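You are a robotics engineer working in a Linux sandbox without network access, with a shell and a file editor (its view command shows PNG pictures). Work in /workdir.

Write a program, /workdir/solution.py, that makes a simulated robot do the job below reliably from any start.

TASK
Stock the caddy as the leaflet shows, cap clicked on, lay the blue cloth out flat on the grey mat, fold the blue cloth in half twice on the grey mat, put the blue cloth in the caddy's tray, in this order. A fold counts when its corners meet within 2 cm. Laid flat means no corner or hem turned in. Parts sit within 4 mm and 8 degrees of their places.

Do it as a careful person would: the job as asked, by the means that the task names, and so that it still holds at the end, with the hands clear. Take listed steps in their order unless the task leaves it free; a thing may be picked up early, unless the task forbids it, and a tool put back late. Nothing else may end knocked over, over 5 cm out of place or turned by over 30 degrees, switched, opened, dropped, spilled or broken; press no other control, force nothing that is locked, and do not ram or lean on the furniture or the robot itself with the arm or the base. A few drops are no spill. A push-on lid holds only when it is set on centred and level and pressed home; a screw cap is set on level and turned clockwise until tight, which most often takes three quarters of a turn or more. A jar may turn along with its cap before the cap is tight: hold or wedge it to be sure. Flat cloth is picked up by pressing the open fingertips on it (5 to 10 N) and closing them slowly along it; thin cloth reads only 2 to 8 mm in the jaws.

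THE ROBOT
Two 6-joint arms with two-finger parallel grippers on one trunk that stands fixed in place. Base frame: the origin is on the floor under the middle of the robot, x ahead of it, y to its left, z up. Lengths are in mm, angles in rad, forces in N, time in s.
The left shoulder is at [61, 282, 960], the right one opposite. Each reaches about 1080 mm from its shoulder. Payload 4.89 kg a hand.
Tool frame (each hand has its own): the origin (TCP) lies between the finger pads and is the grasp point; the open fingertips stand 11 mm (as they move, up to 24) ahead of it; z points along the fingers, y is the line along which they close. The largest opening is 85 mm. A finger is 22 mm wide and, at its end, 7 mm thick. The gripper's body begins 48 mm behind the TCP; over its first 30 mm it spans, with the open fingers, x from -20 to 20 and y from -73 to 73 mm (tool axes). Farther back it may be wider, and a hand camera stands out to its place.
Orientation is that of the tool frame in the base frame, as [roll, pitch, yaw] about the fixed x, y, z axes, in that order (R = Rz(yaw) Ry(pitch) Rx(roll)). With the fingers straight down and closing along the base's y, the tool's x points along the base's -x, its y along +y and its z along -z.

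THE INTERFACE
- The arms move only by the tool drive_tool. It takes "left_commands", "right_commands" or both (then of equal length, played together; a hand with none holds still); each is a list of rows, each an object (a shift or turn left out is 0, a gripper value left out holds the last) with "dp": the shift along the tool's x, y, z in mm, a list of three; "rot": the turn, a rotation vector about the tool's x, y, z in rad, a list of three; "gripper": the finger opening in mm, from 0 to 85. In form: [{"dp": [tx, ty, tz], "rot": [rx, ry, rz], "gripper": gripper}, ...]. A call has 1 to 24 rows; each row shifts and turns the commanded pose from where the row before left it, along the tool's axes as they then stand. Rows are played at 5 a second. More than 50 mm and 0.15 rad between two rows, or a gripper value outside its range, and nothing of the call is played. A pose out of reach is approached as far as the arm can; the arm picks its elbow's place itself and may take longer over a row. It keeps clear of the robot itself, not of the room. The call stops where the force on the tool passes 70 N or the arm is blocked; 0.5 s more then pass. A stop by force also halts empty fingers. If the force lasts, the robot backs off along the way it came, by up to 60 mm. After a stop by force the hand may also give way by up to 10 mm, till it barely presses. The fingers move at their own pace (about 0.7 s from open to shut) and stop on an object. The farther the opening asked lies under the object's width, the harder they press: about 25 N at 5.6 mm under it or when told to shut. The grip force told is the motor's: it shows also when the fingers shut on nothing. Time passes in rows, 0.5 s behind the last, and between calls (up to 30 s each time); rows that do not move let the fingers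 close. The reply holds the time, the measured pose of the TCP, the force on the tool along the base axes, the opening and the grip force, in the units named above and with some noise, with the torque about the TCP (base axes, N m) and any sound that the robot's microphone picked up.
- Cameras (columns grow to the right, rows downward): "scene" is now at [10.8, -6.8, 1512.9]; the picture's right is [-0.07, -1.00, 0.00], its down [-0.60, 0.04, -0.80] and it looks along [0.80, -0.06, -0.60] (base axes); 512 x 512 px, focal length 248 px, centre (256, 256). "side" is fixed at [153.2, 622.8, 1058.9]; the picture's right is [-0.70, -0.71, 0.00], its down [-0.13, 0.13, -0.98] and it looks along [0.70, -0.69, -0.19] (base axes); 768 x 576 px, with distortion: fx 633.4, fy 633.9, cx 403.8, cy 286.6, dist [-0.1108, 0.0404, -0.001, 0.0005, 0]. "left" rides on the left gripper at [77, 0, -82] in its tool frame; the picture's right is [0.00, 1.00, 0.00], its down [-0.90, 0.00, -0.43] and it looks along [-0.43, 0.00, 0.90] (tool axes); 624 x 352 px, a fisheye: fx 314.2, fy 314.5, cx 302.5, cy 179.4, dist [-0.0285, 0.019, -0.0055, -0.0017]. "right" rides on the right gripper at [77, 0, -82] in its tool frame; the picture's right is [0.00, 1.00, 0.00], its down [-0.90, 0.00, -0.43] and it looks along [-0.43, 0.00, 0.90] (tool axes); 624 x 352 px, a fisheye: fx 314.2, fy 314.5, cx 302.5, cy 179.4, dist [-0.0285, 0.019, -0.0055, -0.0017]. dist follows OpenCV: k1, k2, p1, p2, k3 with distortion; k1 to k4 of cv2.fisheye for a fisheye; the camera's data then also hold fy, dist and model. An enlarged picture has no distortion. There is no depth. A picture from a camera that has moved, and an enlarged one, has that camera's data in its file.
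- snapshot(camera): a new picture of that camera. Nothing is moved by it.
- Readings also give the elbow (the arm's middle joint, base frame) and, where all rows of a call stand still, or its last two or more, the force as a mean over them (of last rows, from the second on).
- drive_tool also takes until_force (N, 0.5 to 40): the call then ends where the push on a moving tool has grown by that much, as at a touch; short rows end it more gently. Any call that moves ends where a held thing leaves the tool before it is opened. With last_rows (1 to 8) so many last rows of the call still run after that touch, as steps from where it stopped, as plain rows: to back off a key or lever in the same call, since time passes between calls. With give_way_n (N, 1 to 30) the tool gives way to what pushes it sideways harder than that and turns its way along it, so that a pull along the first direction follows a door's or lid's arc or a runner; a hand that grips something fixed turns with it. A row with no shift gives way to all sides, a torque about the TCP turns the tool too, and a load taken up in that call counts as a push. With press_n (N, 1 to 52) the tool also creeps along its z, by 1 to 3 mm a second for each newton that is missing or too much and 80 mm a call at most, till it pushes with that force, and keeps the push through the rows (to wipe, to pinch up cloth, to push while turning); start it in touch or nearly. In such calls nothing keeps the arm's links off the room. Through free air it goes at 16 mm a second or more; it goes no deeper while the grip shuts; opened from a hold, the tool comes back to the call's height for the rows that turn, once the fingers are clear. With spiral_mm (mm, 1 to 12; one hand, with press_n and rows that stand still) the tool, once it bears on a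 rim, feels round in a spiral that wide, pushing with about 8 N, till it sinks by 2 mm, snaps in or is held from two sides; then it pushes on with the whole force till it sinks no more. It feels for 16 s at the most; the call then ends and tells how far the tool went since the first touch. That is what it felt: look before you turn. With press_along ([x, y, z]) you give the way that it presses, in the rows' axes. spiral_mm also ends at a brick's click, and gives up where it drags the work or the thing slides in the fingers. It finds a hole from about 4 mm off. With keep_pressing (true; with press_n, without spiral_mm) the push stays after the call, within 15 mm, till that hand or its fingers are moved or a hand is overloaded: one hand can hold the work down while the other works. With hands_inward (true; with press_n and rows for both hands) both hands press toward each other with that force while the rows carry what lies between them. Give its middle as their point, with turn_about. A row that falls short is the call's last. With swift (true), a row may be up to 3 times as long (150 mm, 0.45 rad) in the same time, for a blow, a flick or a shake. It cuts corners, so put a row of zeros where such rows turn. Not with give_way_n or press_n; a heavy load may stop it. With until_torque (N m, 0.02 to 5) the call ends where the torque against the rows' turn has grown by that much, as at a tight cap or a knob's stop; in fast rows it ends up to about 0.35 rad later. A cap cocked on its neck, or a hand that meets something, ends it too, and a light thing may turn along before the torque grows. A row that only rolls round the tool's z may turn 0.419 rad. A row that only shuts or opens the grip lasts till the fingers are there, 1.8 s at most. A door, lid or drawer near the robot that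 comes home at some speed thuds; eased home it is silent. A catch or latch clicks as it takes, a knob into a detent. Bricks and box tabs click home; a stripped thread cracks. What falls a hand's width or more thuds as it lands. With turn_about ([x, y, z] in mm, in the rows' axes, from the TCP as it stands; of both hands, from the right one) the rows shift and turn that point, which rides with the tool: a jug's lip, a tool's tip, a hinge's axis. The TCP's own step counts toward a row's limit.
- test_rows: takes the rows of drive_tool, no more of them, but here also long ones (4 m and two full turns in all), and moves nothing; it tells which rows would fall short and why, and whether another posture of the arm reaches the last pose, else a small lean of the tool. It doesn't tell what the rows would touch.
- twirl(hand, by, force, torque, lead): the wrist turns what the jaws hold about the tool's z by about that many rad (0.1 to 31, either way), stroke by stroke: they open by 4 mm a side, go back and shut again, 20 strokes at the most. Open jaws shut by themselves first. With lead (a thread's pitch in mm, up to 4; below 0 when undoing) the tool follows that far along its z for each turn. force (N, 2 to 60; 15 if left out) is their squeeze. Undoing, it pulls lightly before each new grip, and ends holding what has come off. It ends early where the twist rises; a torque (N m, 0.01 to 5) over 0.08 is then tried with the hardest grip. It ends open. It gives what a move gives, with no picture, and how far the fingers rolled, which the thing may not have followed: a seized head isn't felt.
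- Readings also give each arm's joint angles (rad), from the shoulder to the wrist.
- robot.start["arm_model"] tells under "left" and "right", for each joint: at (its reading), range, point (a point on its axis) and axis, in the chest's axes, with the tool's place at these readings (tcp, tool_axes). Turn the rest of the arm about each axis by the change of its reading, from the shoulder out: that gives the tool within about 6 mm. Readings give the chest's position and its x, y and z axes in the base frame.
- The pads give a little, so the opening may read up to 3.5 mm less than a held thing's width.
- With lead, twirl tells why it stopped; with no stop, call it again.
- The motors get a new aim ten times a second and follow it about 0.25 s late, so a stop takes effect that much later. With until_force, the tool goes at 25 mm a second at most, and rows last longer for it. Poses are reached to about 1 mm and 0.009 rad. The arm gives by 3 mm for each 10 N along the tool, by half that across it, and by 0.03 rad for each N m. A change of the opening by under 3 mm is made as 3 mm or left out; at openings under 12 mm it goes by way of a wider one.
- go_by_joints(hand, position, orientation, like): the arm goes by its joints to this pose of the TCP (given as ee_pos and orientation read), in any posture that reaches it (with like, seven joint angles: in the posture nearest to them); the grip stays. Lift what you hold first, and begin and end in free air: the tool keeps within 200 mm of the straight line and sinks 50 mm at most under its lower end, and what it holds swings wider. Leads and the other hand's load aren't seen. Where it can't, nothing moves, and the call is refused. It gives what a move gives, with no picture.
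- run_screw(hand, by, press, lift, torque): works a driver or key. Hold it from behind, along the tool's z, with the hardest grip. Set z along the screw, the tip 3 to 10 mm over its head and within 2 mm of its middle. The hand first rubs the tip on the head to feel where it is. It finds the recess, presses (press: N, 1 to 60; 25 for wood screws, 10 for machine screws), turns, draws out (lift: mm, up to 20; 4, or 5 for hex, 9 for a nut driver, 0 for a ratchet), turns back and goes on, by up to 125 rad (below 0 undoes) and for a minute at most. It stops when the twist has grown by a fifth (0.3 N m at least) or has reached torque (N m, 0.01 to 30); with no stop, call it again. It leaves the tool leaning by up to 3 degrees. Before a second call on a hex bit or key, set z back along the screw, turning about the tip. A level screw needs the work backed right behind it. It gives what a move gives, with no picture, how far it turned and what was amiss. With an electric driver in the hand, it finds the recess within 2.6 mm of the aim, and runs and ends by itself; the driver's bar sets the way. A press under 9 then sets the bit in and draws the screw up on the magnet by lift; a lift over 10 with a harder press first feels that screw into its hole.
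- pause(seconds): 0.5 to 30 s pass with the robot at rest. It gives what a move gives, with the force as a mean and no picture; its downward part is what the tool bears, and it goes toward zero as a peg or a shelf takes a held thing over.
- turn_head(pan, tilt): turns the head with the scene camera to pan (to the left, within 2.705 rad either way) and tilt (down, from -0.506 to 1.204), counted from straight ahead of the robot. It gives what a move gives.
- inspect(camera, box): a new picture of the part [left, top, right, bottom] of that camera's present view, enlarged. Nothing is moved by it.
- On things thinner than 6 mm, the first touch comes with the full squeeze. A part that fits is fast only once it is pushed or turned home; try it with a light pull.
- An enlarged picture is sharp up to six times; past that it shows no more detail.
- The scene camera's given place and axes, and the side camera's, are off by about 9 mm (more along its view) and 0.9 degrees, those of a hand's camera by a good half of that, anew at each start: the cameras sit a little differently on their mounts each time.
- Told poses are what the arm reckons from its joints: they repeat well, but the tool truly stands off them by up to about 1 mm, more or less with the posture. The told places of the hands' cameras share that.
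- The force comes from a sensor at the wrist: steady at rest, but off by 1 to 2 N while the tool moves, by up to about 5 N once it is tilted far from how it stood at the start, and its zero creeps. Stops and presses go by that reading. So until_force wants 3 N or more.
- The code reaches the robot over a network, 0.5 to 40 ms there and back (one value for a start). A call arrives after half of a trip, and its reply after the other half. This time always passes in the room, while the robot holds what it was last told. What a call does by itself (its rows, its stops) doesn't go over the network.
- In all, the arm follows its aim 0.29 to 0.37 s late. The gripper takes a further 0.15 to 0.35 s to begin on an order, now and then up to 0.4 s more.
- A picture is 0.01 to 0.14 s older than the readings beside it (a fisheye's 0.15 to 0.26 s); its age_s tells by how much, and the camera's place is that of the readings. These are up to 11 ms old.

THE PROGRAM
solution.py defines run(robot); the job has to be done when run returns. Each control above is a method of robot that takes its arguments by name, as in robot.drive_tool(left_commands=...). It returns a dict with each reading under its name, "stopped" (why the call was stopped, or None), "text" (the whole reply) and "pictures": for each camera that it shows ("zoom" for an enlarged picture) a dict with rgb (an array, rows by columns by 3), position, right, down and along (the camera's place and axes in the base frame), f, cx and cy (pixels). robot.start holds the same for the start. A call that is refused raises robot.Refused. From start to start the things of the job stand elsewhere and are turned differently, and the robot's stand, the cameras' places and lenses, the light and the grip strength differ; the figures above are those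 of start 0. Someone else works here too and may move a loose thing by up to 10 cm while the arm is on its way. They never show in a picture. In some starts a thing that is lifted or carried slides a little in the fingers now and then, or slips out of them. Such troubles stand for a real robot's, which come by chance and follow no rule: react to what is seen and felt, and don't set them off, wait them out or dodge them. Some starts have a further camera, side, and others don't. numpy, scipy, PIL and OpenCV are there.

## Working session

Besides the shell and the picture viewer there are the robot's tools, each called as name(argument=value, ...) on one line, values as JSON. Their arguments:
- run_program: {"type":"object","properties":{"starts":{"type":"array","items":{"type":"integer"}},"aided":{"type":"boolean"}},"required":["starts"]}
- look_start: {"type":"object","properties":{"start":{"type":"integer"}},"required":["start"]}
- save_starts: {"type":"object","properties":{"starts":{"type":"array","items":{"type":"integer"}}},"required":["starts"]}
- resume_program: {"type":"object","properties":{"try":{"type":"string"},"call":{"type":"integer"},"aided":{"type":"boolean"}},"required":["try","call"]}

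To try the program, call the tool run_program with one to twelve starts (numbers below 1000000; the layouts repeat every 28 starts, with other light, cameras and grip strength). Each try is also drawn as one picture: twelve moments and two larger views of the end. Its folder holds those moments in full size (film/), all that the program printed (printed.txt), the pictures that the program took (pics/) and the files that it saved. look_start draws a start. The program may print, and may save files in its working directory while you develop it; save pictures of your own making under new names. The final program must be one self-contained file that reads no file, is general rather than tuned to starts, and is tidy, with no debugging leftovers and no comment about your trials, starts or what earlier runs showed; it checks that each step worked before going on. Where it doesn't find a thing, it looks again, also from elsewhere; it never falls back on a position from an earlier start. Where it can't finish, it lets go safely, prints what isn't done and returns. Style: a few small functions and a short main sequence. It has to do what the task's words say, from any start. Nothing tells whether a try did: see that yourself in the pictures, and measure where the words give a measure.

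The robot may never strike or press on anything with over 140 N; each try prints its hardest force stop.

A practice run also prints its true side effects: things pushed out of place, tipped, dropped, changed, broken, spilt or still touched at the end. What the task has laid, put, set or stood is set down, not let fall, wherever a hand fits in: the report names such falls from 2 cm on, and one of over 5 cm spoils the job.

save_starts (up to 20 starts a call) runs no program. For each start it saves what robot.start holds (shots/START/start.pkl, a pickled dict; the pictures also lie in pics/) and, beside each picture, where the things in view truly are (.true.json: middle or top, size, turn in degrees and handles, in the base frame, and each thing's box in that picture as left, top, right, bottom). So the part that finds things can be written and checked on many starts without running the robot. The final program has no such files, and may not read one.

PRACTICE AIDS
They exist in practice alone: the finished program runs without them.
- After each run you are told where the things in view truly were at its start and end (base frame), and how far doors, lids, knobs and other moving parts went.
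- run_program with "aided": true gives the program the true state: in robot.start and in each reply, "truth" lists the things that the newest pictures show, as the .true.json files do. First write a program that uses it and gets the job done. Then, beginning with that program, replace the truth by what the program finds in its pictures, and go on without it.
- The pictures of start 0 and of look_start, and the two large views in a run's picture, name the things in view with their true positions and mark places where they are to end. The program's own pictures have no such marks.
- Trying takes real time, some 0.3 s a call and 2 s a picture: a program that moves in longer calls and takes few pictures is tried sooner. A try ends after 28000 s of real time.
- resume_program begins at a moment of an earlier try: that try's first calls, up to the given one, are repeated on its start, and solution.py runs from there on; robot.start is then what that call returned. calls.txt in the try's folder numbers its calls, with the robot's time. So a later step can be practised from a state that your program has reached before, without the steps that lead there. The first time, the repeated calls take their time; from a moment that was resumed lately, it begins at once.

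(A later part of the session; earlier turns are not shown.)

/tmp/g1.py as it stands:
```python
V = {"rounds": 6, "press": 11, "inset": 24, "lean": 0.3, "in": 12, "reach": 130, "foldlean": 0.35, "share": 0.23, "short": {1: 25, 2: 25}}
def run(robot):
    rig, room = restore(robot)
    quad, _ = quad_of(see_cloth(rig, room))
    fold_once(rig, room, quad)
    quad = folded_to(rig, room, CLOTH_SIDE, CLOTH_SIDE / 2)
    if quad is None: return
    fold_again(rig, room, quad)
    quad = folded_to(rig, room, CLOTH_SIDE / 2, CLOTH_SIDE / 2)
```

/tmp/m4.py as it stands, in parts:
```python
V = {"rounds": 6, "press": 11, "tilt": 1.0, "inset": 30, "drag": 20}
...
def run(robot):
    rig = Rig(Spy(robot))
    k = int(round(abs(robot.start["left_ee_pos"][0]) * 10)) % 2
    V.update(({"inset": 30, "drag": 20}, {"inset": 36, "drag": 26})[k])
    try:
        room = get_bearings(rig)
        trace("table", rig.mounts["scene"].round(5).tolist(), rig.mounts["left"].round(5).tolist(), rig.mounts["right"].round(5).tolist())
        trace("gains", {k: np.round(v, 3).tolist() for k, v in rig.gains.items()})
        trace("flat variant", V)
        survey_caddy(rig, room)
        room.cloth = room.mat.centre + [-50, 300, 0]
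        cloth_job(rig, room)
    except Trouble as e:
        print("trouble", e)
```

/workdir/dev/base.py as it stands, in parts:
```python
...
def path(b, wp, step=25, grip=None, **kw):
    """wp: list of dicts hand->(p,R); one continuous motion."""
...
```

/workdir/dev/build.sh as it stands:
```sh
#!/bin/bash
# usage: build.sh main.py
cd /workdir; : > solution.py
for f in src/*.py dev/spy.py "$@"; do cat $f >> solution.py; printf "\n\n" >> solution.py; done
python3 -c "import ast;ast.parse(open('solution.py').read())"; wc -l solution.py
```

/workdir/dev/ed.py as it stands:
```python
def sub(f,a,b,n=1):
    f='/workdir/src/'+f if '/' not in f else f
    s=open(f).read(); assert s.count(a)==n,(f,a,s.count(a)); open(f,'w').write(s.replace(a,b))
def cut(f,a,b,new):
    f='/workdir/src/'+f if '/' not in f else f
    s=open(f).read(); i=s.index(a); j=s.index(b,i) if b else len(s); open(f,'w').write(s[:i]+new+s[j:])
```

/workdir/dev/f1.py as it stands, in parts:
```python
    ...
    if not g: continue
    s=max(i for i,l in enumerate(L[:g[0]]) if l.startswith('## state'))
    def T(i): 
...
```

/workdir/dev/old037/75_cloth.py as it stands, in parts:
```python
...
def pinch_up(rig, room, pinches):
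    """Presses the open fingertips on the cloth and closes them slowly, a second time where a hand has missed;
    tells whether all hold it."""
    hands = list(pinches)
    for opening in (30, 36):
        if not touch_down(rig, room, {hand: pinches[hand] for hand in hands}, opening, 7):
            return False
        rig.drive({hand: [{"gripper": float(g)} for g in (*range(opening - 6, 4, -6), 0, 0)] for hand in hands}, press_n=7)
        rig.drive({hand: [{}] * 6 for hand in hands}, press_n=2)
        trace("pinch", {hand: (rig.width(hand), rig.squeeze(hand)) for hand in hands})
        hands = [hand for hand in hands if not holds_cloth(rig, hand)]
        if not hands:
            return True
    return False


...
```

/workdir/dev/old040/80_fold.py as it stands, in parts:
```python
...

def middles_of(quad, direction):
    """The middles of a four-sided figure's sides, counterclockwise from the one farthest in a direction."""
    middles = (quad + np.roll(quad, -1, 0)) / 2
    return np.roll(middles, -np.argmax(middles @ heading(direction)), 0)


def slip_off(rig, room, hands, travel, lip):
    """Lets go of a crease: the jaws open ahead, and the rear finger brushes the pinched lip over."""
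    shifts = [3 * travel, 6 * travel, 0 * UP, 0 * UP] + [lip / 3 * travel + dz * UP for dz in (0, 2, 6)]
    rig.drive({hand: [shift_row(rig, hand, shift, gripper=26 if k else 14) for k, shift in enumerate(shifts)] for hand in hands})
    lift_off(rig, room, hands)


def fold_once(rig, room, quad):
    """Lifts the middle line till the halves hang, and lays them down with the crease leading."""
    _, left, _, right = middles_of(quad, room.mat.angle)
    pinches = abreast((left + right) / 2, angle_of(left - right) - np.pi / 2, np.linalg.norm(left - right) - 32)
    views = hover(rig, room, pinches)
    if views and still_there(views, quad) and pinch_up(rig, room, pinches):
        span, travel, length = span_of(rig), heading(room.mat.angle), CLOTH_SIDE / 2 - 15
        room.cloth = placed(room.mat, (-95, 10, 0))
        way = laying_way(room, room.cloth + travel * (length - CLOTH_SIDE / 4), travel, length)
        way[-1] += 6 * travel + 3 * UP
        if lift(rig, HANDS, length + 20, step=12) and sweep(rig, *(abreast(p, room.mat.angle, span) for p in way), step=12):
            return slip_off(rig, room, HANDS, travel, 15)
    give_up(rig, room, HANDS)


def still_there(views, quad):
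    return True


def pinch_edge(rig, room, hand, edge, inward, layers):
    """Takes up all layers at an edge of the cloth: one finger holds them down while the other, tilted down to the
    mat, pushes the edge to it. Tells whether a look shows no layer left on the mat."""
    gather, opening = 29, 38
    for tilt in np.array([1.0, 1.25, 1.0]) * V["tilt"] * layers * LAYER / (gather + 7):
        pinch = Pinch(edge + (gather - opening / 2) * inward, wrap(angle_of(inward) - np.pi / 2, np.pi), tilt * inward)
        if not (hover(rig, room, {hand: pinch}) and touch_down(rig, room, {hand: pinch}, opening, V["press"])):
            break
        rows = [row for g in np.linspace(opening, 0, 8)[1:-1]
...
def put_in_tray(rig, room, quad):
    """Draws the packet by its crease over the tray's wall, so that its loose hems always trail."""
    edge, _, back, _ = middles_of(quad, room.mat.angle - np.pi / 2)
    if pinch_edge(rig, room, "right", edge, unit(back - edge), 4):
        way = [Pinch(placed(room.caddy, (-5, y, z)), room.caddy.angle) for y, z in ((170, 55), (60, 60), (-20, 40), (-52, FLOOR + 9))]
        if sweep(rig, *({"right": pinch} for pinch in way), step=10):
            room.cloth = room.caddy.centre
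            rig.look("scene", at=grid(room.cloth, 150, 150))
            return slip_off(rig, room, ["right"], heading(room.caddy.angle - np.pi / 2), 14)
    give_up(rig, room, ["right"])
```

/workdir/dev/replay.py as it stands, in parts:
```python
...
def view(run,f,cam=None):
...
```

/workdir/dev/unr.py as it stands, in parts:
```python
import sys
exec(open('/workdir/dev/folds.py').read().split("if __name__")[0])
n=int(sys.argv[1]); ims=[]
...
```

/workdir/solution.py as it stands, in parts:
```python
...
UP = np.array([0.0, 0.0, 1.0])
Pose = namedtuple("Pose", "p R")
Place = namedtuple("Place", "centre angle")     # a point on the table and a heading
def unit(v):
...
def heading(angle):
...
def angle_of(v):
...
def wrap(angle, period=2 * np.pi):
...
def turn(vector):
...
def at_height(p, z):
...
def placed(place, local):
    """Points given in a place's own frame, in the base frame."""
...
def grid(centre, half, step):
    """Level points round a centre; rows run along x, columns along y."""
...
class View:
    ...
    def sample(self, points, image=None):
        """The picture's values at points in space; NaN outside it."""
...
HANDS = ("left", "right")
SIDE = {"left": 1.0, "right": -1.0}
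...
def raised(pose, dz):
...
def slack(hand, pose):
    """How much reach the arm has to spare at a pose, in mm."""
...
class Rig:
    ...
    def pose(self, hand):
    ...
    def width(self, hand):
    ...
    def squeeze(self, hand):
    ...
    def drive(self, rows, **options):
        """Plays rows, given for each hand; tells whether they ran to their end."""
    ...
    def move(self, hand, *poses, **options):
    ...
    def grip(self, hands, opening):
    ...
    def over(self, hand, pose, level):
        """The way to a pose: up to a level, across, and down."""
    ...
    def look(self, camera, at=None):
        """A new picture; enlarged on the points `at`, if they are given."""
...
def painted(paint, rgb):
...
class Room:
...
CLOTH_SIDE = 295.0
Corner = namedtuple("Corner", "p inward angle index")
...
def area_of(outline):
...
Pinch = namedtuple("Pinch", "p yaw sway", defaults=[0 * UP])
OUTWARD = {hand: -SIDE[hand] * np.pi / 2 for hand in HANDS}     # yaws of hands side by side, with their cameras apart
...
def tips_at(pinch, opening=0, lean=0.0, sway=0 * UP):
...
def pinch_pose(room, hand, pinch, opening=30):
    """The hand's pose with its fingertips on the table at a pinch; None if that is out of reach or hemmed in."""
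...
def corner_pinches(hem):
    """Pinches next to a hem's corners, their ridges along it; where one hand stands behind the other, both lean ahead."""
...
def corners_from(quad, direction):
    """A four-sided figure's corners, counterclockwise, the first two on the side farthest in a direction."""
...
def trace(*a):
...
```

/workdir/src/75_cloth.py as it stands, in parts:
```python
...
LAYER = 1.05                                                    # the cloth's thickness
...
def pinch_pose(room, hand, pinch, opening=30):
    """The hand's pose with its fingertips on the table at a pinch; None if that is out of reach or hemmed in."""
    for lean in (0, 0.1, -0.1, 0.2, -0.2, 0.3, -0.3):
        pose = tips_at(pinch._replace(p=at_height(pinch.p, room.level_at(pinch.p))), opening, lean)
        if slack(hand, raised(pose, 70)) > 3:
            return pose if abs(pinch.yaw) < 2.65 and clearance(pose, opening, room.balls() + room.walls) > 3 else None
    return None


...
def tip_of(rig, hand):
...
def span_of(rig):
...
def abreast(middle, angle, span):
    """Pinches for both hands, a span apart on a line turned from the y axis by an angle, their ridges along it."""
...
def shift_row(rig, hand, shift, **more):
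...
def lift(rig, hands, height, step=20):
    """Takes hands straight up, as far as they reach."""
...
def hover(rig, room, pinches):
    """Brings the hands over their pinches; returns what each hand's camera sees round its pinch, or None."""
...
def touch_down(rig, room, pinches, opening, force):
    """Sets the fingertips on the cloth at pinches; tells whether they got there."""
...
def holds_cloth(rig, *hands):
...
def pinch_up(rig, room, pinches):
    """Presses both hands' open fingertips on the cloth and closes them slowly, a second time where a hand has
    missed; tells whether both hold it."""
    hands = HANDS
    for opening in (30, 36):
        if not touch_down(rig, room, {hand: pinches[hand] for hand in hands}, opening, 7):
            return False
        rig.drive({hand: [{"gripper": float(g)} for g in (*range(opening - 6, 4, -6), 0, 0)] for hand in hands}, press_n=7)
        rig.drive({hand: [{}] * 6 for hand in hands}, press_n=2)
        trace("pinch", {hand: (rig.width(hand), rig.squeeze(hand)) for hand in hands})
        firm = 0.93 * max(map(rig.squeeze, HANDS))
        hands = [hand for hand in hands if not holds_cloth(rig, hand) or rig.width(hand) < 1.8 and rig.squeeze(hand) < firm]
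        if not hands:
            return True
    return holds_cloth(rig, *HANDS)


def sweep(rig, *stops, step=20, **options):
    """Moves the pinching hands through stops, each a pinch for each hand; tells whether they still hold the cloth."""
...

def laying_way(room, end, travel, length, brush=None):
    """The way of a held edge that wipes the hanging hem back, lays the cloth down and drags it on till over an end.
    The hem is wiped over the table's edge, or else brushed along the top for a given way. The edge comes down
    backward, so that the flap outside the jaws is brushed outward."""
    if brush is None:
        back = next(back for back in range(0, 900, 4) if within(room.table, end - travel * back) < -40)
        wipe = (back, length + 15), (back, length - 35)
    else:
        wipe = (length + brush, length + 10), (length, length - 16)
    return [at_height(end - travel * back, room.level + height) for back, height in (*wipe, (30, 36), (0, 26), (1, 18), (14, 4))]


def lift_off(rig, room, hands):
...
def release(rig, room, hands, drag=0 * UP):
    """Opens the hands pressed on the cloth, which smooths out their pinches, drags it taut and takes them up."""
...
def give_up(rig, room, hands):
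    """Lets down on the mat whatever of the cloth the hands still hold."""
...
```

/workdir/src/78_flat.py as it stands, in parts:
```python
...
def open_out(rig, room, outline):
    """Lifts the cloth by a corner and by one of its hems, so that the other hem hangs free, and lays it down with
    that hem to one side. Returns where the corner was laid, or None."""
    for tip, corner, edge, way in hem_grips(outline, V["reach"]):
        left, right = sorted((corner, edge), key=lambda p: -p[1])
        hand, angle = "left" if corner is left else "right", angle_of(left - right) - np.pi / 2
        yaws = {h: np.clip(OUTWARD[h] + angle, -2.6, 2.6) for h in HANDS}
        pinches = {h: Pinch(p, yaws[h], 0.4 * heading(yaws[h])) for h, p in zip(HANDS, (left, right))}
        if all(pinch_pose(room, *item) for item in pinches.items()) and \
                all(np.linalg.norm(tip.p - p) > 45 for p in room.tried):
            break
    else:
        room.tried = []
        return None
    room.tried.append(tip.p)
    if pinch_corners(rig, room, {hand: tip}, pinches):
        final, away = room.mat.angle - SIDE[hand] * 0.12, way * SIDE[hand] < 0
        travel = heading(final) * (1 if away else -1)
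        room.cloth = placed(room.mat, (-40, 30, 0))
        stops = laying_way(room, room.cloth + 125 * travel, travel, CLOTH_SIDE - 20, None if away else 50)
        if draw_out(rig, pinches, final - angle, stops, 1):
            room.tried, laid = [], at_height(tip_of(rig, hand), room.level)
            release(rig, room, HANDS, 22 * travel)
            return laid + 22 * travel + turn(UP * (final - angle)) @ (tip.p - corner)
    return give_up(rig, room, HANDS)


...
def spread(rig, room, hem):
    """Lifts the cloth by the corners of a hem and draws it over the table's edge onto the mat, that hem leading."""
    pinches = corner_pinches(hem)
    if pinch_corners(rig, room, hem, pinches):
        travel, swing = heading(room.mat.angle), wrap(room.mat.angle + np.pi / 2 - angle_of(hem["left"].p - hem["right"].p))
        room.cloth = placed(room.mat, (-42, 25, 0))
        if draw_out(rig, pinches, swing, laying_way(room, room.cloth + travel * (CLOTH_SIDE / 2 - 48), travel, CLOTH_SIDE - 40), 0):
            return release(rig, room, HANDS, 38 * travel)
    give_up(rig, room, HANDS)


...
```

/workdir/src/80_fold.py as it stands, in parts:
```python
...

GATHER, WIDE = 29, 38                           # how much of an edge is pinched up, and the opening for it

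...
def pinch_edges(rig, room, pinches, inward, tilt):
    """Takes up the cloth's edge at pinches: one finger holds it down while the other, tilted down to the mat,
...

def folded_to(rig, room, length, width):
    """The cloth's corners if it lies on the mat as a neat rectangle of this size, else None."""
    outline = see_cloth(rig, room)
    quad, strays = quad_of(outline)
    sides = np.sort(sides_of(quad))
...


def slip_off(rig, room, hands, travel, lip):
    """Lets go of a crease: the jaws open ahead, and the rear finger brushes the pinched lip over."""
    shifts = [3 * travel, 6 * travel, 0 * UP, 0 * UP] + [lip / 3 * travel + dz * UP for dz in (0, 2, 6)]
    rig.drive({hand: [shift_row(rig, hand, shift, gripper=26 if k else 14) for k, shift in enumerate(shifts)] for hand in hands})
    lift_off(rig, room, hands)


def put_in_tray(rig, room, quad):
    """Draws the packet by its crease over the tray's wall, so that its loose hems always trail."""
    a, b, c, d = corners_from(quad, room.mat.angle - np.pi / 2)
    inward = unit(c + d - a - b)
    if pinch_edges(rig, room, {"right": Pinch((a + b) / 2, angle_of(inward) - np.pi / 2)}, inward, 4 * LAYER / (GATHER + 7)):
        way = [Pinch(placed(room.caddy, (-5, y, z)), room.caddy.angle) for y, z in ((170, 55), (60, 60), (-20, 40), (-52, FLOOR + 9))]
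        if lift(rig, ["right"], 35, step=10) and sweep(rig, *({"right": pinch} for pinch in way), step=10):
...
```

```bash
cd /workdir && cat runs/044_start12/printed.txt
```

```text
start  l tilt [ 0.007  -0.0056] z 769.5 F [-0.6, 0.4, -0.3] T [-0.06, -0.07, 0.0]  r tilt [0.002  0.0016] z 769.4 F [0.0, 0.2, 0.5] T [-0.02, -0.03, 0.01]
air  l tilt [ 0.007  -0.0056] z 769.7 F [-0.2, 0.4, -0.3] T [-0.06, -0.03, 0.0]  r tilt [0.002  0.0016] z 769.6 F [-0.1, 0.3, 0.6] T [-0.03, -0.05, 0.02]
air  l tilt [ 0.007  -0.0056] z 769.7 F [-0.6, 0.1, -0.3] T [-0.02, -0.09, 0.01]  r tilt [0.002  0.0016] z 769.6 F [0.0, 0.2, 0.5] T [-0.02, -0.04, 0.02]
['stopped', 'time_s', 'left_ee_pos', 'left_orientation', 'left_wrist_force', 'left_mean force', 'left_torque', 'left_gripper_width', 'left_grasp_force', 'left_joint angles', 'left_elbow', 'right_ee_pos', 'right_orientation', 'right_wrist_force', 'right_mean force', 'right_torque', 'right_gripper_width', 'right_grasp_force', 'right_joint angles', 'right_elbow', "left joints allow a turn about the tool's z of", "right joints allow a turn about the tool's z of", 'chest position', 'chest axes', 'head pan, tilt']
press  l tilt [ 0.007  -0.0036] z 764.2 F [-1.4, 0.9, 5.9] T [-0.06, 0.02, 0.01]  r tilt [ 0.002  -0.0076] z 765.8 F [0.6, -0.2, 7.0] T [-0.05, 0.03, 0.03]
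press  l tilt [ 0.007  -0.0036] z 764.2 F [-1.6, 1.1, 5.9] T [-0.08, 0.0, 0.02]  r tilt [ 0.002  -0.0076] z 765.8 F [0.4, -0.1, 7.4] T [-0.06, -0.03, 0.03]
rot 0.005  l tilt [ 0.007  -0.0036] z 764.1 F [-1.8, 0.8, 7.6] T [-0.02, 0.02, 0.02]  r tilt [ 0.002  -0.0076] z 765.8 F [1.4, -0.1, 5.7] T [-0.03, 0.02, 0.03]
rot 0.005  l tilt [ 0.009  -0.0086] z 764.2 F [-1.5, 1.3, 7.0] T [-0.09, -0.06, 0.01]  r tilt [ 0.002  -0.0106] z 765.8 F [1.0, 0.2, 6.1] T [-0.05, 0.02, 0.03]
rot 0.01  l tilt [ 0.009  -0.0106] z 764.3 F [-0.6, 1.3, 6.6] T [-0.1, -0.11, 0.01]  r tilt [ 0.002  -0.0196] z 765.9 F [0.7, 0.4, 6.3] T [-0.05, 0.07, 0.01]
rot -0.025  l tilt [0.009  0.0006] z 764.3 F [-1.0, 0.9, 7.3] T [-0.09, 0.0, 0.0]  r tilt [ 0.002  -0.0016] z 765.8 F [0.7, -0.3, 7.1] T [-0.07, 0.0, 0.01]
rot -0.005  l tilt [0.002  0.0066] z 764.4 F [-1.7, 1.6, 7.3] T [-0.06, 0.12, 0.02]  r tilt [0.002  0.0006] z 765.8 F [0.9, 0.0, 7.2] T [-0.11, -0.03, 0.01]
rot -0.01  l tilt [0.002  0.0136] z 764.5 F [-2.2, 1.3, 7.1] T [-0.04, 0.11, 0.01]  r tilt [0.004  0.0086] z 765.9 F [0.9, -0.2, 7.1] T [-0.08, -0.1, 0.01]
```

```bash
cd /workdir && python3 dev/f1.py 040_start10 040_start12 040_start23 040_start24 2>&1 | cut -c1-200; cp runs/040_start12/pics/155_zoom.png /tmp/p1.png; python3 -c "
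import cv2,glob,numpy as np
ims=[]
for r,n in (('040_start12',155),):
    for f in ('155_zoom','158_zoom','159_zoom'):
        im=cv2.imread(f'/workdir/runs/{r}/pics/{f}.png'); im=cv2.resize(im,(600,600)); ims.append(np.clip((im.astype(float)-40)*1.6,0,255).astype(np.uint8))
cv2.imwrite('/tmp/a.png',np.hstack(ims))"
```

```text
040_start10 ['l off -1.2 (len 289)', 'r off -0.1 (len 290)']
     l moved in pinch: near [16.  3.] far [-4.  2.]  end far-near [-24. -18.   3.]
     r moved in pinch: near [13.  2.] far [-12.   0.]  end far-near [  6. -18.  -7.]
040_start12 ['l off -0.5 (len 291)', 'r off -1.5 (len 293)']
     l moved in pinch: near [38.  9.] far [-9.  3.]  end far-near [-18. -17.   1.]
     r moved in pinch: near [13.  9.] far [-14.   1.]  end far-near [  4. -19.  -7.]
040_start23 ['l off -2.0 (len 286)', 'r off +0.3 (len 289)']
     l moved in pinch: near [10.  1.] far [-10.   0.]  end far-near [ 2.  8. -5.]
     r moved in pinch: near [12. -1.] far [-12.  -1.]  end far-near [ 5.  7. -1.]
040_start24 ['l off -1.9 (len 296)', 'r off +1.3 (len 287)']
     l moved in pinch: near [14.  1.] far [-13.   1.]  end far-near [ 3.  3. -9.]
     r moved in pinch: near [14. -1.] far [-8.  0.]  end far-near [ 2. -2. -3.]
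```

View /tmp/a.png

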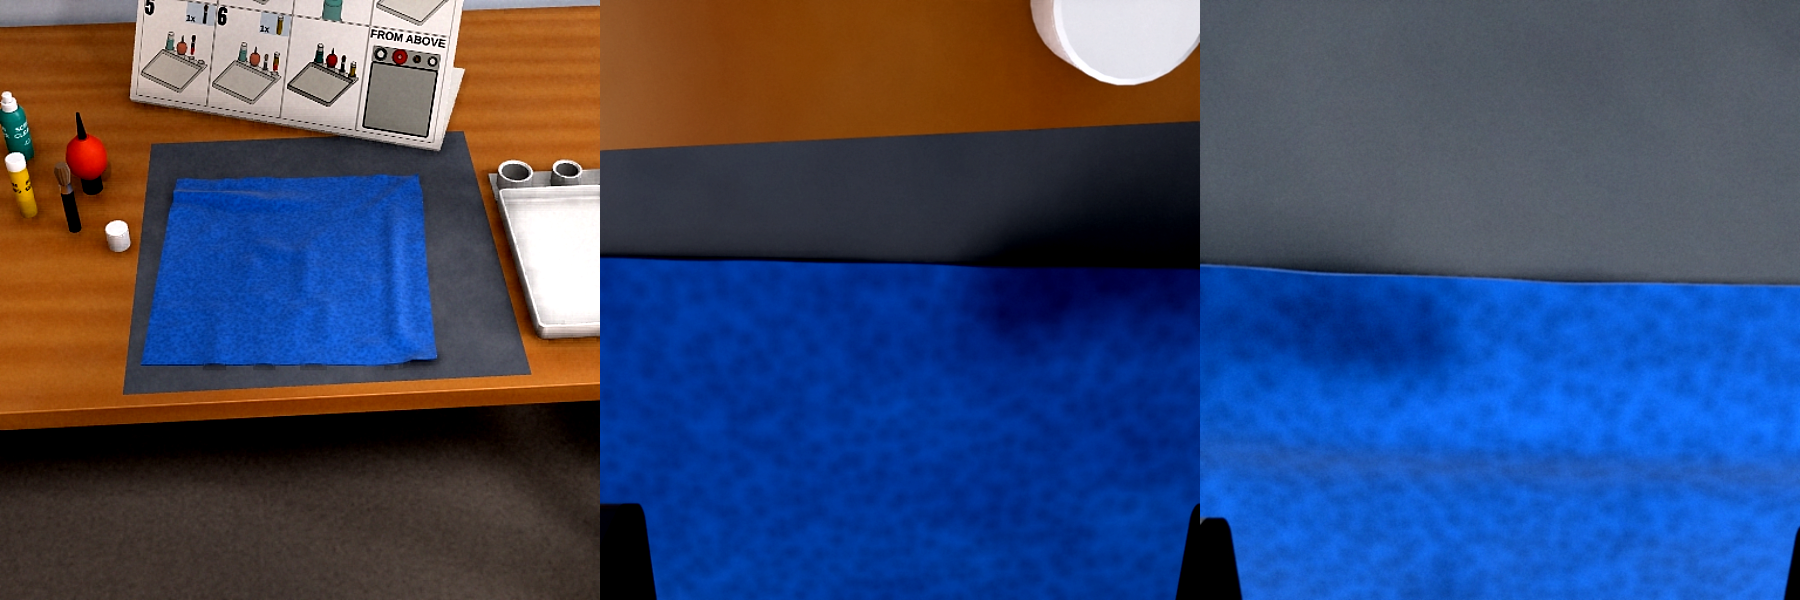

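```bash
cd /workdir && sed -i 's/"share": 0.23/"share": 0.15/' /tmp/g1.py && python3 dev/res.py 040_start12 /tmp/g1.py
```

```text
1642 solution.py
```

resume_program(try="040_start12", call=125, aided=true)

```text
start 12: the program ran to its end; ended at 260 s after 9 calls; force stops 0; side effects: none; picture: runs/045_start12/film.png
truly, at the start (base frame, mm): screen cleaner middle [1013.0, 310.0, 786.0], turned -97.0 degrees; dust blower middle [940.0, 214.0, 796.0], turned -97.0 degrees; lens brush middle [869.0, 226.0, 787.0], turned -82.0 degrees; swab tube middle [901.0, 284.0, 781.0], turned -70.0 degrees; sprayer cap middle [840.0, 173.0, 753.0], turned -73.0 degrees; blue cloth middle [756.0, 256.0, 757.0], its own corners [[801.0, 354.0, 741.0], [755.0, 279.0, 741.0], [644.0, 172.0, 741.0], [820.0, 243.0, 741.0]], 21% lying open; grey mat top [825.0, -50.0, 740.0], turned -90.0 degrees; caddy's tray top [775.0, -372.0, 744.0], turned -90.0 degrees
truly, at the end (base frame, mm): screen cleaner middle [1013.0, 310.0, 786.0], turned -97.0 degrees; dust blower middle [940.0, 214.0, 796.0], turned -97.0 degrees; lens brush middle [869.0, 226.0, 787.0], turned -82.0 degrees; swab tube middle [901.0, 284.0, 781.0], turned -70.0 degrees; sprayer cap middle [840.0, 173.0, 753.0], turned -73.0 degrees; blue cloth middle [798.0, -24.0, 741.0], its own corners [[660.0, 135.0, 741.0], [645.0, -159.0, 748.0], [937.0, -180.0, 745.0], [950.0, 113.0, 741.0]], 98% lying open; grey mat top [825.0, -50.0, 740.0], turned -90.0 degrees; caddy's tray top [775.0, -372.0, 744.0], turned -90.0 degrees; screen care caddy middle [800.0, -372.0, 753.0], turned -90.0 degrees
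```

```bash
cd /workdir && python3 dev/cl.py 045_start12; python3 dev/pics.py 045_start12 3
```

```text
== 045_start12
1 pinch give up [] 
6 gaps 1.987 [296.64 296.81 290.31 293.43] [6.59 3.85 2.52 1.69] 
```

View /tmp/a.png

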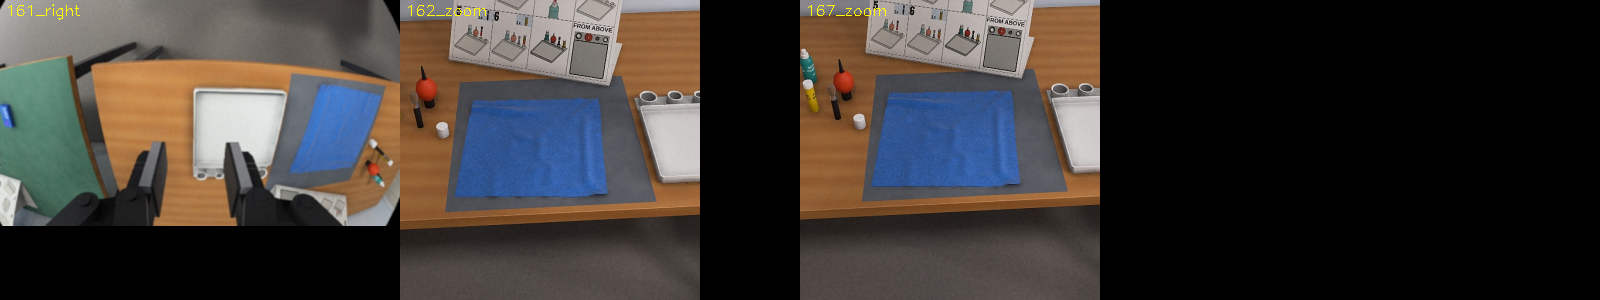

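```bash
cd /workdir && cat > /tmp/t.py <<'EOF'
import sys,re; sys.path.insert(0,'/workdir')
from solution import *
import glob
room=Room(Place(np.array([825.12,-51.45,740.86]),0.),None); room.caddy=Place(np.array([776.61,-374.45,740.84]),0.)
for run in sorted(glob.glob('/workdir/runs/0[34]*/log.txt')):
  for l in open(run):
    if l.startswith('      T blue'): T=eval(l[l.index('[['):])
    elif l[0].isdigit(): n=l.split()[0]
    elif l.startswith('## state') and 'T' in globals() and T[2]>=0.975:
        quad=np.array(T[1]); quad=quad[::1 if area_of(quad)>0 else -1]
        a,b,c,d=corners_from(quad,0)
        travel=unit(c+d-a-b); angle=angle_of(travel); out=[]
        for hand,s in (("right",.15),("left",.85)):
            yaw=OUTWARD[hand]+wrap(angle-np.pi)
            p=a+s*(b-a)+10*travel
            ok=[round(float(l),2) for l in np.arange(0,0.9,0.05) if slack(hand,raised(tips_at(Pinch(p,yaw,l*heading(yaw)),38),70))>3]
            out.append(ok[0] if ok else None)
        print(run.split('/')[3],n,a,b,out,l[9:].strip()[-30:])
EOF
python3 /tmp/t.py
```

```text
032_start16 122 [ 926. -167.  741.] [923. 128. 741.] [0.1, 0.2]  294.29] [5.05 8.05 2.9  2.85]
032_start17 46 [ 918. -184.  741.] [916. 111. 741.] [0.0, 0.2] .56] [24.65 31.57  8.58 16.06]
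032_start17 114 [ 927. -173.  741.] [922. 122. 741.] [0.05, 0.2]  283.55] [4.28 2.34 3.73 3.1 ]
040_start10 90 [ 950. -156.  746.] [934. 130. 741.] [0.65, 0.25] .05] [ 3.62  1.79 10.64  7.37]
040_start12 125 [ 937. -180.  745.] [950. 113. 741.] [0.15, 0.8]  293.43] [6.92 3.28 2.9  1.57]
040_start21 125 [ 936. -181.  748.] [955. 108. 745.] [0.15, None]  289.91] [7.89 9.2  6.24 6.22]
040_start21 154 [ 947. -162.  745.] [938. 134. 748.] [0.45, 0.3]  296.01] [7.46 6.28 5.18 8.36]
040_start21 183 [ 939. -175.  746.] [943. 117. 745.] [0.2, 0.5]  290.81] [7.23 6.63 4.61 5.12]
040_start23 92 [ 946. -168.  748.] [935. 121. 742.] [0.45, 0.3]  289.53] [5.46 1.73 4.59 3.24]
040_start24 144 [ 936. -166.  742.] [936. 126. 745.] [0.25, 0.35]  294.72] [4.52 4.96 6.53 5.91]
```

```bash
cd /workdir && sed -i 's/"foldlean": 0.35/"foldlean": 0.2/; s/"share": 0.15/"share": 0.17/' /tmp/g1.py && python3 dev/res.py 040_start24 /tmp/g1.py
```

```text
1642 solution.py
```

resume_program(try="040_start24", call=144, aided=true)

```text
start 24: the program ran to its end; ended at 383 s after 45 calls; force stops 0; side effects: none; picture: runs/046_start24/film.png
truly, at the start (base frame, mm): screen cleaner middle [972.0, 298.0, 786.0], turned -62.0 degrees; dust blower middle [905.0, 245.0, 796.0], turned -85.0 degrees; lens brush middle [935.0, 174.0, 787.0], turned -92.0 degrees; swab tube middle [859.0, 341.0, 781.0], turned -66.0 degrees; sprayer cap middle [835.0, 171.0, 753.0], turned -85.0 degrees; blue cloth middle [756.0, 256.0, 757.0], its own corners [[801.0, 354.0, 741.0], [755.0, 279.0, 741.0], [644.0, 172.0, 741.0], [820.0, 243.0, 741.0]], 21% lying open; grey mat top [825.0, -50.0, 740.0], turned -90.0 degrees; caddy's tray top [775.0, -372.0, 744.0], turned -90.0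 degrees; screen care caddy middle [800.0, -372.0, 753.0], turned -90.0 degrees
truly, at the end (base frame, mm): screen cleaner middle [972.0, 298.0, 786.0], turned -62.0 degrees; dust blower middle [905.0, 245.0, 796.0], turned -85.0 degrees; lens brush middle [935.0, 174.0, 787.0], turned -92.0 degrees; swab tube middle [859.0, 341.0, 781.0], turned -66.0 degrees; sprayer cap middle [835.0, 171.0, 753.0], turned -85.0 degrees; blue cloth middle [715.0, 47.0, 746.0], its own corners [[641.0, 113.0, 756.0], [644.0, 113.0, 742.0], [657.0, 110.0, 768.0], [640.0, 112.0, 758.0]], 25% lying open; grey mat top [825.0, -50.0, 740.0], turned -90.0 degrees; caddy's tray top [775.0, -372.0, 744.0], turned -90.0 degrees; screen care caddy middle [800.0, -372.0, 753.0], turned -90.0 degrees
```

```bash
cd /workdir && python3 dev/cl.py 046_start24; python3 dev/pics.py 046_start24 3
```

```text
== 046_start24
5 pinch edge [ 937.75 -115.53] -0.741 
5 pinch edge [933.67  79.84] -1.863 
11 pinch {'right': (2.3, 27.8), 'left': (2.0, 27.9)} 
14 pinch left 0.000 
15 pinch left 0.000 
23 gaps 1.034 [297.   147.91 301.23 153.8 ] [5.16 7.81 4.72 6.14]  | true [13, 291, 17, 279, 292, 278] open 0.48 top 19
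26 pinch edge [ 728.95 -178.85] 0.741 
31 pinch {'left': (6.2, 6.0)} 
34 pinch left 0.125 
42 gaps 1.060 [151.14 144.18 151.46 162.98] [4.71 7.83 4.16 4.28]  | true [14, 29, 19, 2, 20, 16] open 0.25 top 36
```

View /tmp/a.png

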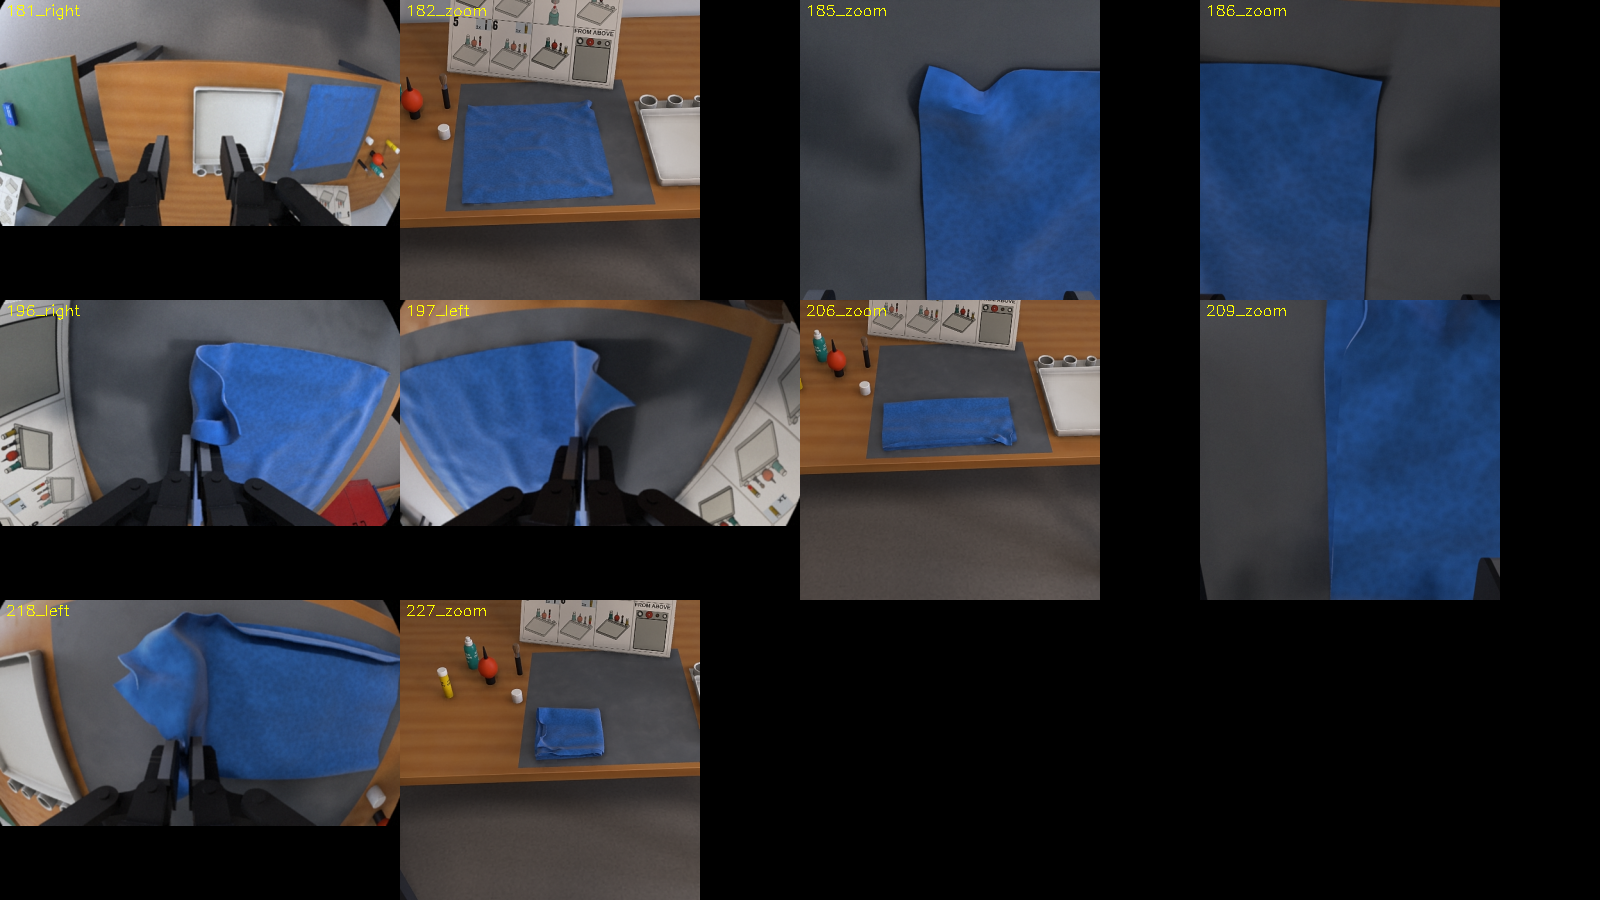

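```bash
cd /workdir && cp src/80_fold.py dev/old040/80_fold_pageturn.py && cat > /tmp/e.py <<'EOF'
import sys; sys.path.insert(0,'/workdir/dev')
from ed import *
sub('75_cloth.py','''    """Presses both hands' open fingertips on the cloth and closes them slowly, a second time where a hand has
    missed; tells whether both hold it."""
    hands = HANDS
''','''    """Presses the open fingertips on the cloth and closes them slowly, a second time where a hand has missed;
    tells whether both hands hold it."""
    hands = list(pinches)
''')
sub('75_cloth.py','''def laying_way(room, end, travel, length, brush=None):''','''def laying_way(room, end, travel, length, brush=None, landing=((1, 18), (14, 4))):''')
sub('75_cloth.py','(0, 26), (1, 18), (14, 4))]','(0, 26), *landing)]')
cut('80_fold.py','GATHER, WIDE','def folded_to','''def middles_of(quad, direction):
    """The middles of a four-sided figure's sides, counterclockwise from the one farthest in a direction."""
    middles = (quad + np.roll(quad, -1, 0)) / 2
    return np.roll(middles, -np.argmax(middles @ heading(direction)), 0)


def cloth_along(view, centre, direction, half):
    """How much of a strip through a point is cloth, for each mm along a direction."""
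    points = centre + UP * 2 + grid(0 * UP, half, 1.0) @ turn(UP * angle_of(direction)).T
    return np.mean(painted("blue", view.sample(points)) > 0.5, 1)


def edge_in(view, edge, inward):
    """Where a close view shows the cloth's edge next to a point; None if it is not there."""
    cloth = cloth_along(view, edge, inward, (20, 8))
    trace("pinch edge", edge[:2], 20.5 - cloth.sum())
    return edge + inward * (20.5 - cloth.sum()) if cloth[0] < 0.5 < cloth[-1] else None


def slip_off(rig, room, hands, travel, lip):
    """Lets go of a crease: the jaws open ahead, and the rear finger brushes the pinched lip over."""
    shifts = [3 * travel, 6 * travel, 0 * UP, 0 * UP] + [lip / 3 * travel + dz * UP for dz in (0, 2, 6)]
    rig.drive({hand: [shift_row(rig, hand, shift, gripper=26 if k else 14) for k, shift in enumerate(shifts)] for hand in hands})
    lift_off(rig, room, hands)


def pinch_middle(rig, room, quad):
    """Pinches the cloth in the middle of both side hems, once more where the halves turn out unequal;
    tells whether both hands hold it."""
    far, left, near, right = middles_of(quad, room.mat.angle)
    ahead, across = unit(far - near), unit(left - right)
    views = hover(rig, room, abreast((left + right) / 2, angle_of(across) - np.pi / 2, np.linalg.norm(left - right) - 32)) or {}
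    pinches = {}
    for hand, middle in zip(views, (left, right)):
        edge = edge_in(views[hand], middle, -SIDE[hand] * across)
        if edge is None:
            return False
        slack_beyond = max(0, CLOTH_SIDE - 2 * np.linalg.norm(quad - middle, axis=1).min())
        pinches[hand] = Pinch(edge - 16 * SIDE[hand] * across + 0.4 * slack_beyond * ahead, angle_of(-SIDE[hand] * across))
    if not (pinches and pinch_up(rig, room, pinches)):
        return False
    for hand, pinch in pinches.items():
        for _ in range(2):
            at = at_height(tip_of(rig, hand), room.level)
            cloth = cloth_along(rig.look(hand), at + 10 * heading(pinch.yaw), ahead, (175, 15))
            uneven = cloth[-75:].sum() - cloth[:75].sum()
            trace("pinch uneven", hand, at[:2], cloth[:75].sum() + 100, cloth[-75:].sum() + 100, uneven)
            if abs(uneven) < V["uneven"]:
                break
            release(rig, room, [hand])
            if not pinch_up(rig, room, {hand: pinch._replace(p=at + 12 * np.sign(uneven) * ahead)}):
                return False
    return True


def fold_once(rig, room, quad):
    """Lifts the middle line till the halves hang, and lays them down with the crease leading."""
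    if pinch_middle(rig, room, quad):
        span, travel, length = span_of(rig), heading(room.mat.angle), CLOTH_SIDE / 2 - 15
        room.cloth = placed(room.mat, (-95, 10, 0))
        way = laying_way(room, room.cloth + travel * (length - CLOTH_SIDE / 4), travel, length, landing=[(-6, 9)])
        if lift(rig, HANDS, length + 20, step=12) and sweep(rig, *(abreast(p, room.mat.angle, span) for p in way), step=12):
            return slip_off(rig, room, HANDS, travel, 15)
    give_up(rig, room, HANDS)


def pinch_edge(rig, room, hand, edge, inward, layers):
    """Takes up the layers at an edge of the cloth: one finger holds them down while the other, tilted down to the
    mat, pushes the edge to it. Tells whether the hand holds cloth."""
    gather, opening = 29, 38
    pinch = Pinch(edge + (gather - opening / 2) * inward, angle_of(inward) - np.pi / 2, layers * LAYER / (gather + 7) * inward)
    views = hover(rig, room, {hand: pinch})
    seen = views and edge_in(views[hand], edge, inward)
    if seen is None or not touch_down(rig, room, {hand: pinch._replace(p=pinch.p + seen - edge)}, opening, 10):
        return False
    rig.drive({hand: [row for g in np.linspace(opening, 0, 8)[1:-1]
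                      for row in ({"gripper": float(g)}, shift_row(rig, hand, inward * opening / 14))]}, press_n=10)
    rig.drive({hand: [{"gripper": 0}] + [{}] * 5}, press_n=2)
    trace("pinch", hand, rig.width(hand), rig.squeeze(hand))
    return holds_cloth(rig, hand)


def fold_again(rig, room, quad):
    """Takes the strip by the middle of its right end and turns that half over like a page."""
    start, _, end, _ = middles_of(quad, room.mat.angle - np.pi / 2)
    travel = unit(end - start)

    def arc(*shares):
        return [{"left": Pinch(start + 27 * travel + t * (end - start - 52 * travel) + UP * (100 * np.sin(np.pi * t) + 7 * t),
                               angle_of(travel) - np.pi / 2, -0.5 * t * travel)} for t in shares]
    for layers in (2, 2.5, 2):
        if not (pinch_edge(rig, room, "left", start, travel, layers) and sweep(rig, *arc(0.1, 0.2), step=10, exact=True)):
            break
        left_behind = cloth_along(rig.look("left"), start + 8 * travel, travel, (4, 14)).mean()
        trace("pinch left", left_behind)
        if left_behind < 0.5:
            room.cloth = end - travel * 50
            if not sweep(rig, *arc(*np.linspace(0.3, 1, 8)), step=13):
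                break
            rig.grip(["left"], 16)
            there = rig.pose("left")
            rig.move("left", *(Pose(there.p + ahead * travel + up * UP, there.R) for ahead, up in ((25, 10), (40, 50))), step=8)
            return lift_off(rig, room, ["left"])
        sweep(rig, *arc(0.1, 0.01), step=10)
        release(rig, room, ["left"], -14 * travel)
    give_up(rig, room, ["left"])


''')
cut('80_fold.py','''def slip_off(rig, room, hands, travel, lip):
    """Lets go of a crease: the jaws open ahead, and the rear finger brushes the pinched lip over."""
    shifts = [3 * travel, 6 * travel, 0 * UP, 0 * UP] + [lip / 3 * travel + dz * UP for dz in (0, 2, 6)]
    rig.drive({hand: [shift_row(rig, hand, shift, gripper=26 if k else 14) for k, shift in enumerate(shifts)] for hand in hands})
    lift_off(rig, room, hands)


def put_in''','def put_in','')
sub('80_fold.py','''    a, b, c, d = corners_from(quad, room.mat.angle - np.pi / 2)
    inward = unit(c + d - a - b)
    if pinch_edges(rig, room, {"right": Pinch((a + b) / 2, angle_of(inward) - np.pi / 2)}, inward, 4 * LAYER / (GATHER + 7)):
''','''    edge, _, back, _ = middles_of(quad, room.mat.angle - np.pi / 2)
    if pinch_edge(rig, room, "right", edge, unit(back - edge), 4):
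''')
EOF
python3 /tmp/e.py; tail -28 src/80_fold.py
python3 - <<'EOF'
s=open('/tmp/m4.py').read()
s=s.replace(s.split('\n')[0],'V = {"rounds": 7, "inset": 24, "lean": 0.3, "in": 12, "reach": 130, "uneven": 15}')
s=s.replace('({"inset": 30, "drag": 20}, {"inset": 36, "drag": 26})','({"reach": 130}, {"reach": 115})')
open('/tmp/m4.py','w').write(s)
EOF
bash dev/build.sh /tmp/m4.py; python3 -m pyflakes solution.py 2>/dev/null | head
```

```text
            rig.grip(["left"], 16)
            there = rig.pose("left")
            rig.move("left", *(Pose(there.p + ahead * travel + up * UP, there.R) for ahead, up in ((25, 10), (40, 50))), step=8)
            return lift_off(rig, room, ["left"])
        sweep(rig, *arc(0.1, 0.01), step=10)
        release(rig, room, ["left"], -14 * travel)
    give_up(rig, room, ["left"])


def folded_to(rig, room, length, width):
    """The cloth's corners if it lies on the mat as a neat rectangle of this size, else None."""
    outline = see_cloth(rig, room)
    quad, strays = quad_of(outline)
    sides = np.sort(sides_of(quad))
    trace("gaps", area_of(outline) / length / width, sides_of(quad), strays)
    neat = abs(sides - [width, width, length, length]).max() < 24 and strays.max() < 20
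    return quad if neat and on_mat(room, quad) else None


def put_in_tray(rig, room, quad):
    """Draws the packet by its crease over the tray's wall, so that its loose hems always trail."""
    edge, _, back, _ = middles_of(quad, room.mat.angle - np.pi / 2)
    if pinch_edge(rig, room, "right", edge, unit(back - edge), 4):
        way = [Pinch(placed(room.caddy, (-5, y, z)), room.caddy.angle) for y, z in ((170, 55), (60, 60), (-20, 40), (-52, FLOOR + 9))]
        if lift(rig, ["right"], 35, step=10) and sweep(rig, *({"right": pinch} for pinch in way), step=10):
            room.cloth = room.caddy.centre
            return slip_off(rig, room, ["right"], heading(room.caddy.angle - np.pi / 2), 14)
    give_up(rig, room, ["right"])
1661 solution.py
```

```bash
cd /workdir && cat > /tmp/t.py <<'EOF'
import sys,re; sys.path.insert(0,'/workdir')
from solution import *
import glob
room=Room(Place(np.array([825.12,-51.45,740.86]),0.),None); room.caddy=Place(np.array([776.61,-374.45,740.84]),0.)
k=0
for run in sorted(glob.glob('/workdir/runs/040*/log.txt')):
  for l in open(run):
    if l.startswith('      T blue'): T=eval(l[l.index('[['):])
    elif l[0].isdigit(): n=l.split()[0]
    elif l.startswith('## state') and 'T' in globals() and T[2]>=0.88 and int(n)>50:
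        k+=1
        if int(n)>72 and k%4: continue
        quad=np.array(T[1]); quad=quad[::1 if area_of(quad)>0 else -1]; quad[:,2]=740
        quad=np.roll(quad,-np.argmax((quad+np.roll(quad,-1,0))[:,0]),0)
        out=[]
        for i in range(4):
            hem={"right":Corner(quad[i],0,0,0),"left":Corner(quad[(i+1)%4],0,0,0)}
            P=corner_pinches(hem); ps=[pinch_pose(room,*it) for it in P.items()]
            out.append([None if p is None else round(float(np.arccos(-p.R[2,2])),1) for p in ps])
        print(run.split('/')[3],n,quad[:,:2].astype(int).tolist(),'far,left,near,right',out)
EOF
python3 /tmp/t.py
```

```text
040_start10 67 [[937, -123], [844, 90], [605, 102], [685, -173]] far,left,near,right [[0.1, 0.1], [0.3, 0.3], [0.1, 0.1], [0.3, None]]
040_start10 90 [[950, -156], [934, 130], [643, 105], [658, -186]] far,left,near,right [[0.2, 0.1], [0.5, 0.3], [0.0, 0.0], [0.3, None]]
040_start12 67 [[944, -120], [852, 90], [621, 140], [666, -140]] far,left,near,right [[None, 0.1], [0.3, 0.3], [0.0, 0.0], [0.3, 0.6]]
040_start12 125 [[937, -180], [950, 113], [660, 135], [645, -159]] far,left,near,right [[0.0, None], [0.6, 0.3], [0.0, 0.0], [0.3, None]]
040_start13 69 [[940, -116], [837, 75], [600, 116], [668, -159]] far,left,near,right [[0.1, 0.1], [0.3, 0.3], [0.1, 0.1], [0.3, 0.6]]
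040_start15 68 [[942, -118], [852, 109], [608, 126], [666, -152]] far,left,near,right [[None, 0.1], [0.3, 0.3], [0.1, 0.1], [0.3, 0.6]]
040_start17 164 [[933, -176], [941, 116], [652, 109], [645, -175]] far,left,near,right [[0.0, 0.2], [0.5, 0.3], [0.0, 0.0], [0.3, None]]
040_start21 67 [[923, -119], [911, 157], [619, 145], [656, -137]] far,left,near,right [[0.0, 0.0], [0.5, 0.3], [0.0, 0.0], [0.3, 0.5]]
040_start21 154 [[947, -162], [938, 134], [646, 112], [662, -176]] far,left,near,right [[0.1, 0.1], [0.6, 0.3], [0.0, 0.0], [0.3, None]]
040_start23 69 [[938, -116], [846, 99], [600, 111], [677, -164]] far,left,near,right [[None, 0.1], [0.3, 0.3], [0.1, 0.1], [0.3, 0.6]]
040_start24 68 [[945, -116], [835, 98], [594, 106], [671, -166]] far,left,near,right [[0.3, 0.1], [0.3, 0.3], [0.1, 0.1], [0.3, None]]
040_start5 67 [[942, -104], [909, 146], [617, 144], [666, -140]] far,left,near,right [[None, 0.0], [0.5, 0.3], [0.1, 0.1], [0.3, 0.6]]
```

```bash
cd /workdir && cat > /tmp/e.py <<'EOF'
import sys; sys.path.insert(0,'/workdir/dev')
from ed import *
sub('75_cloth.py','for lean in (0, 0.1, -0.1, 0.2, -0.2, 0.3, -0.3):','for lean in sorted(np.linspace(-0.4, 0.4, 9), key=abs):')
sub('78_flat.py','(-42, 25, 0)','(-38, 34, 0)')
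sub('78_flat.py','(-40, 30, 0)','(-45, 38, 0)')
EOF
python3 /tmp/e.py; bash dev/build.sh /tmp/m4.py
```

```text
1661 solution.py
```

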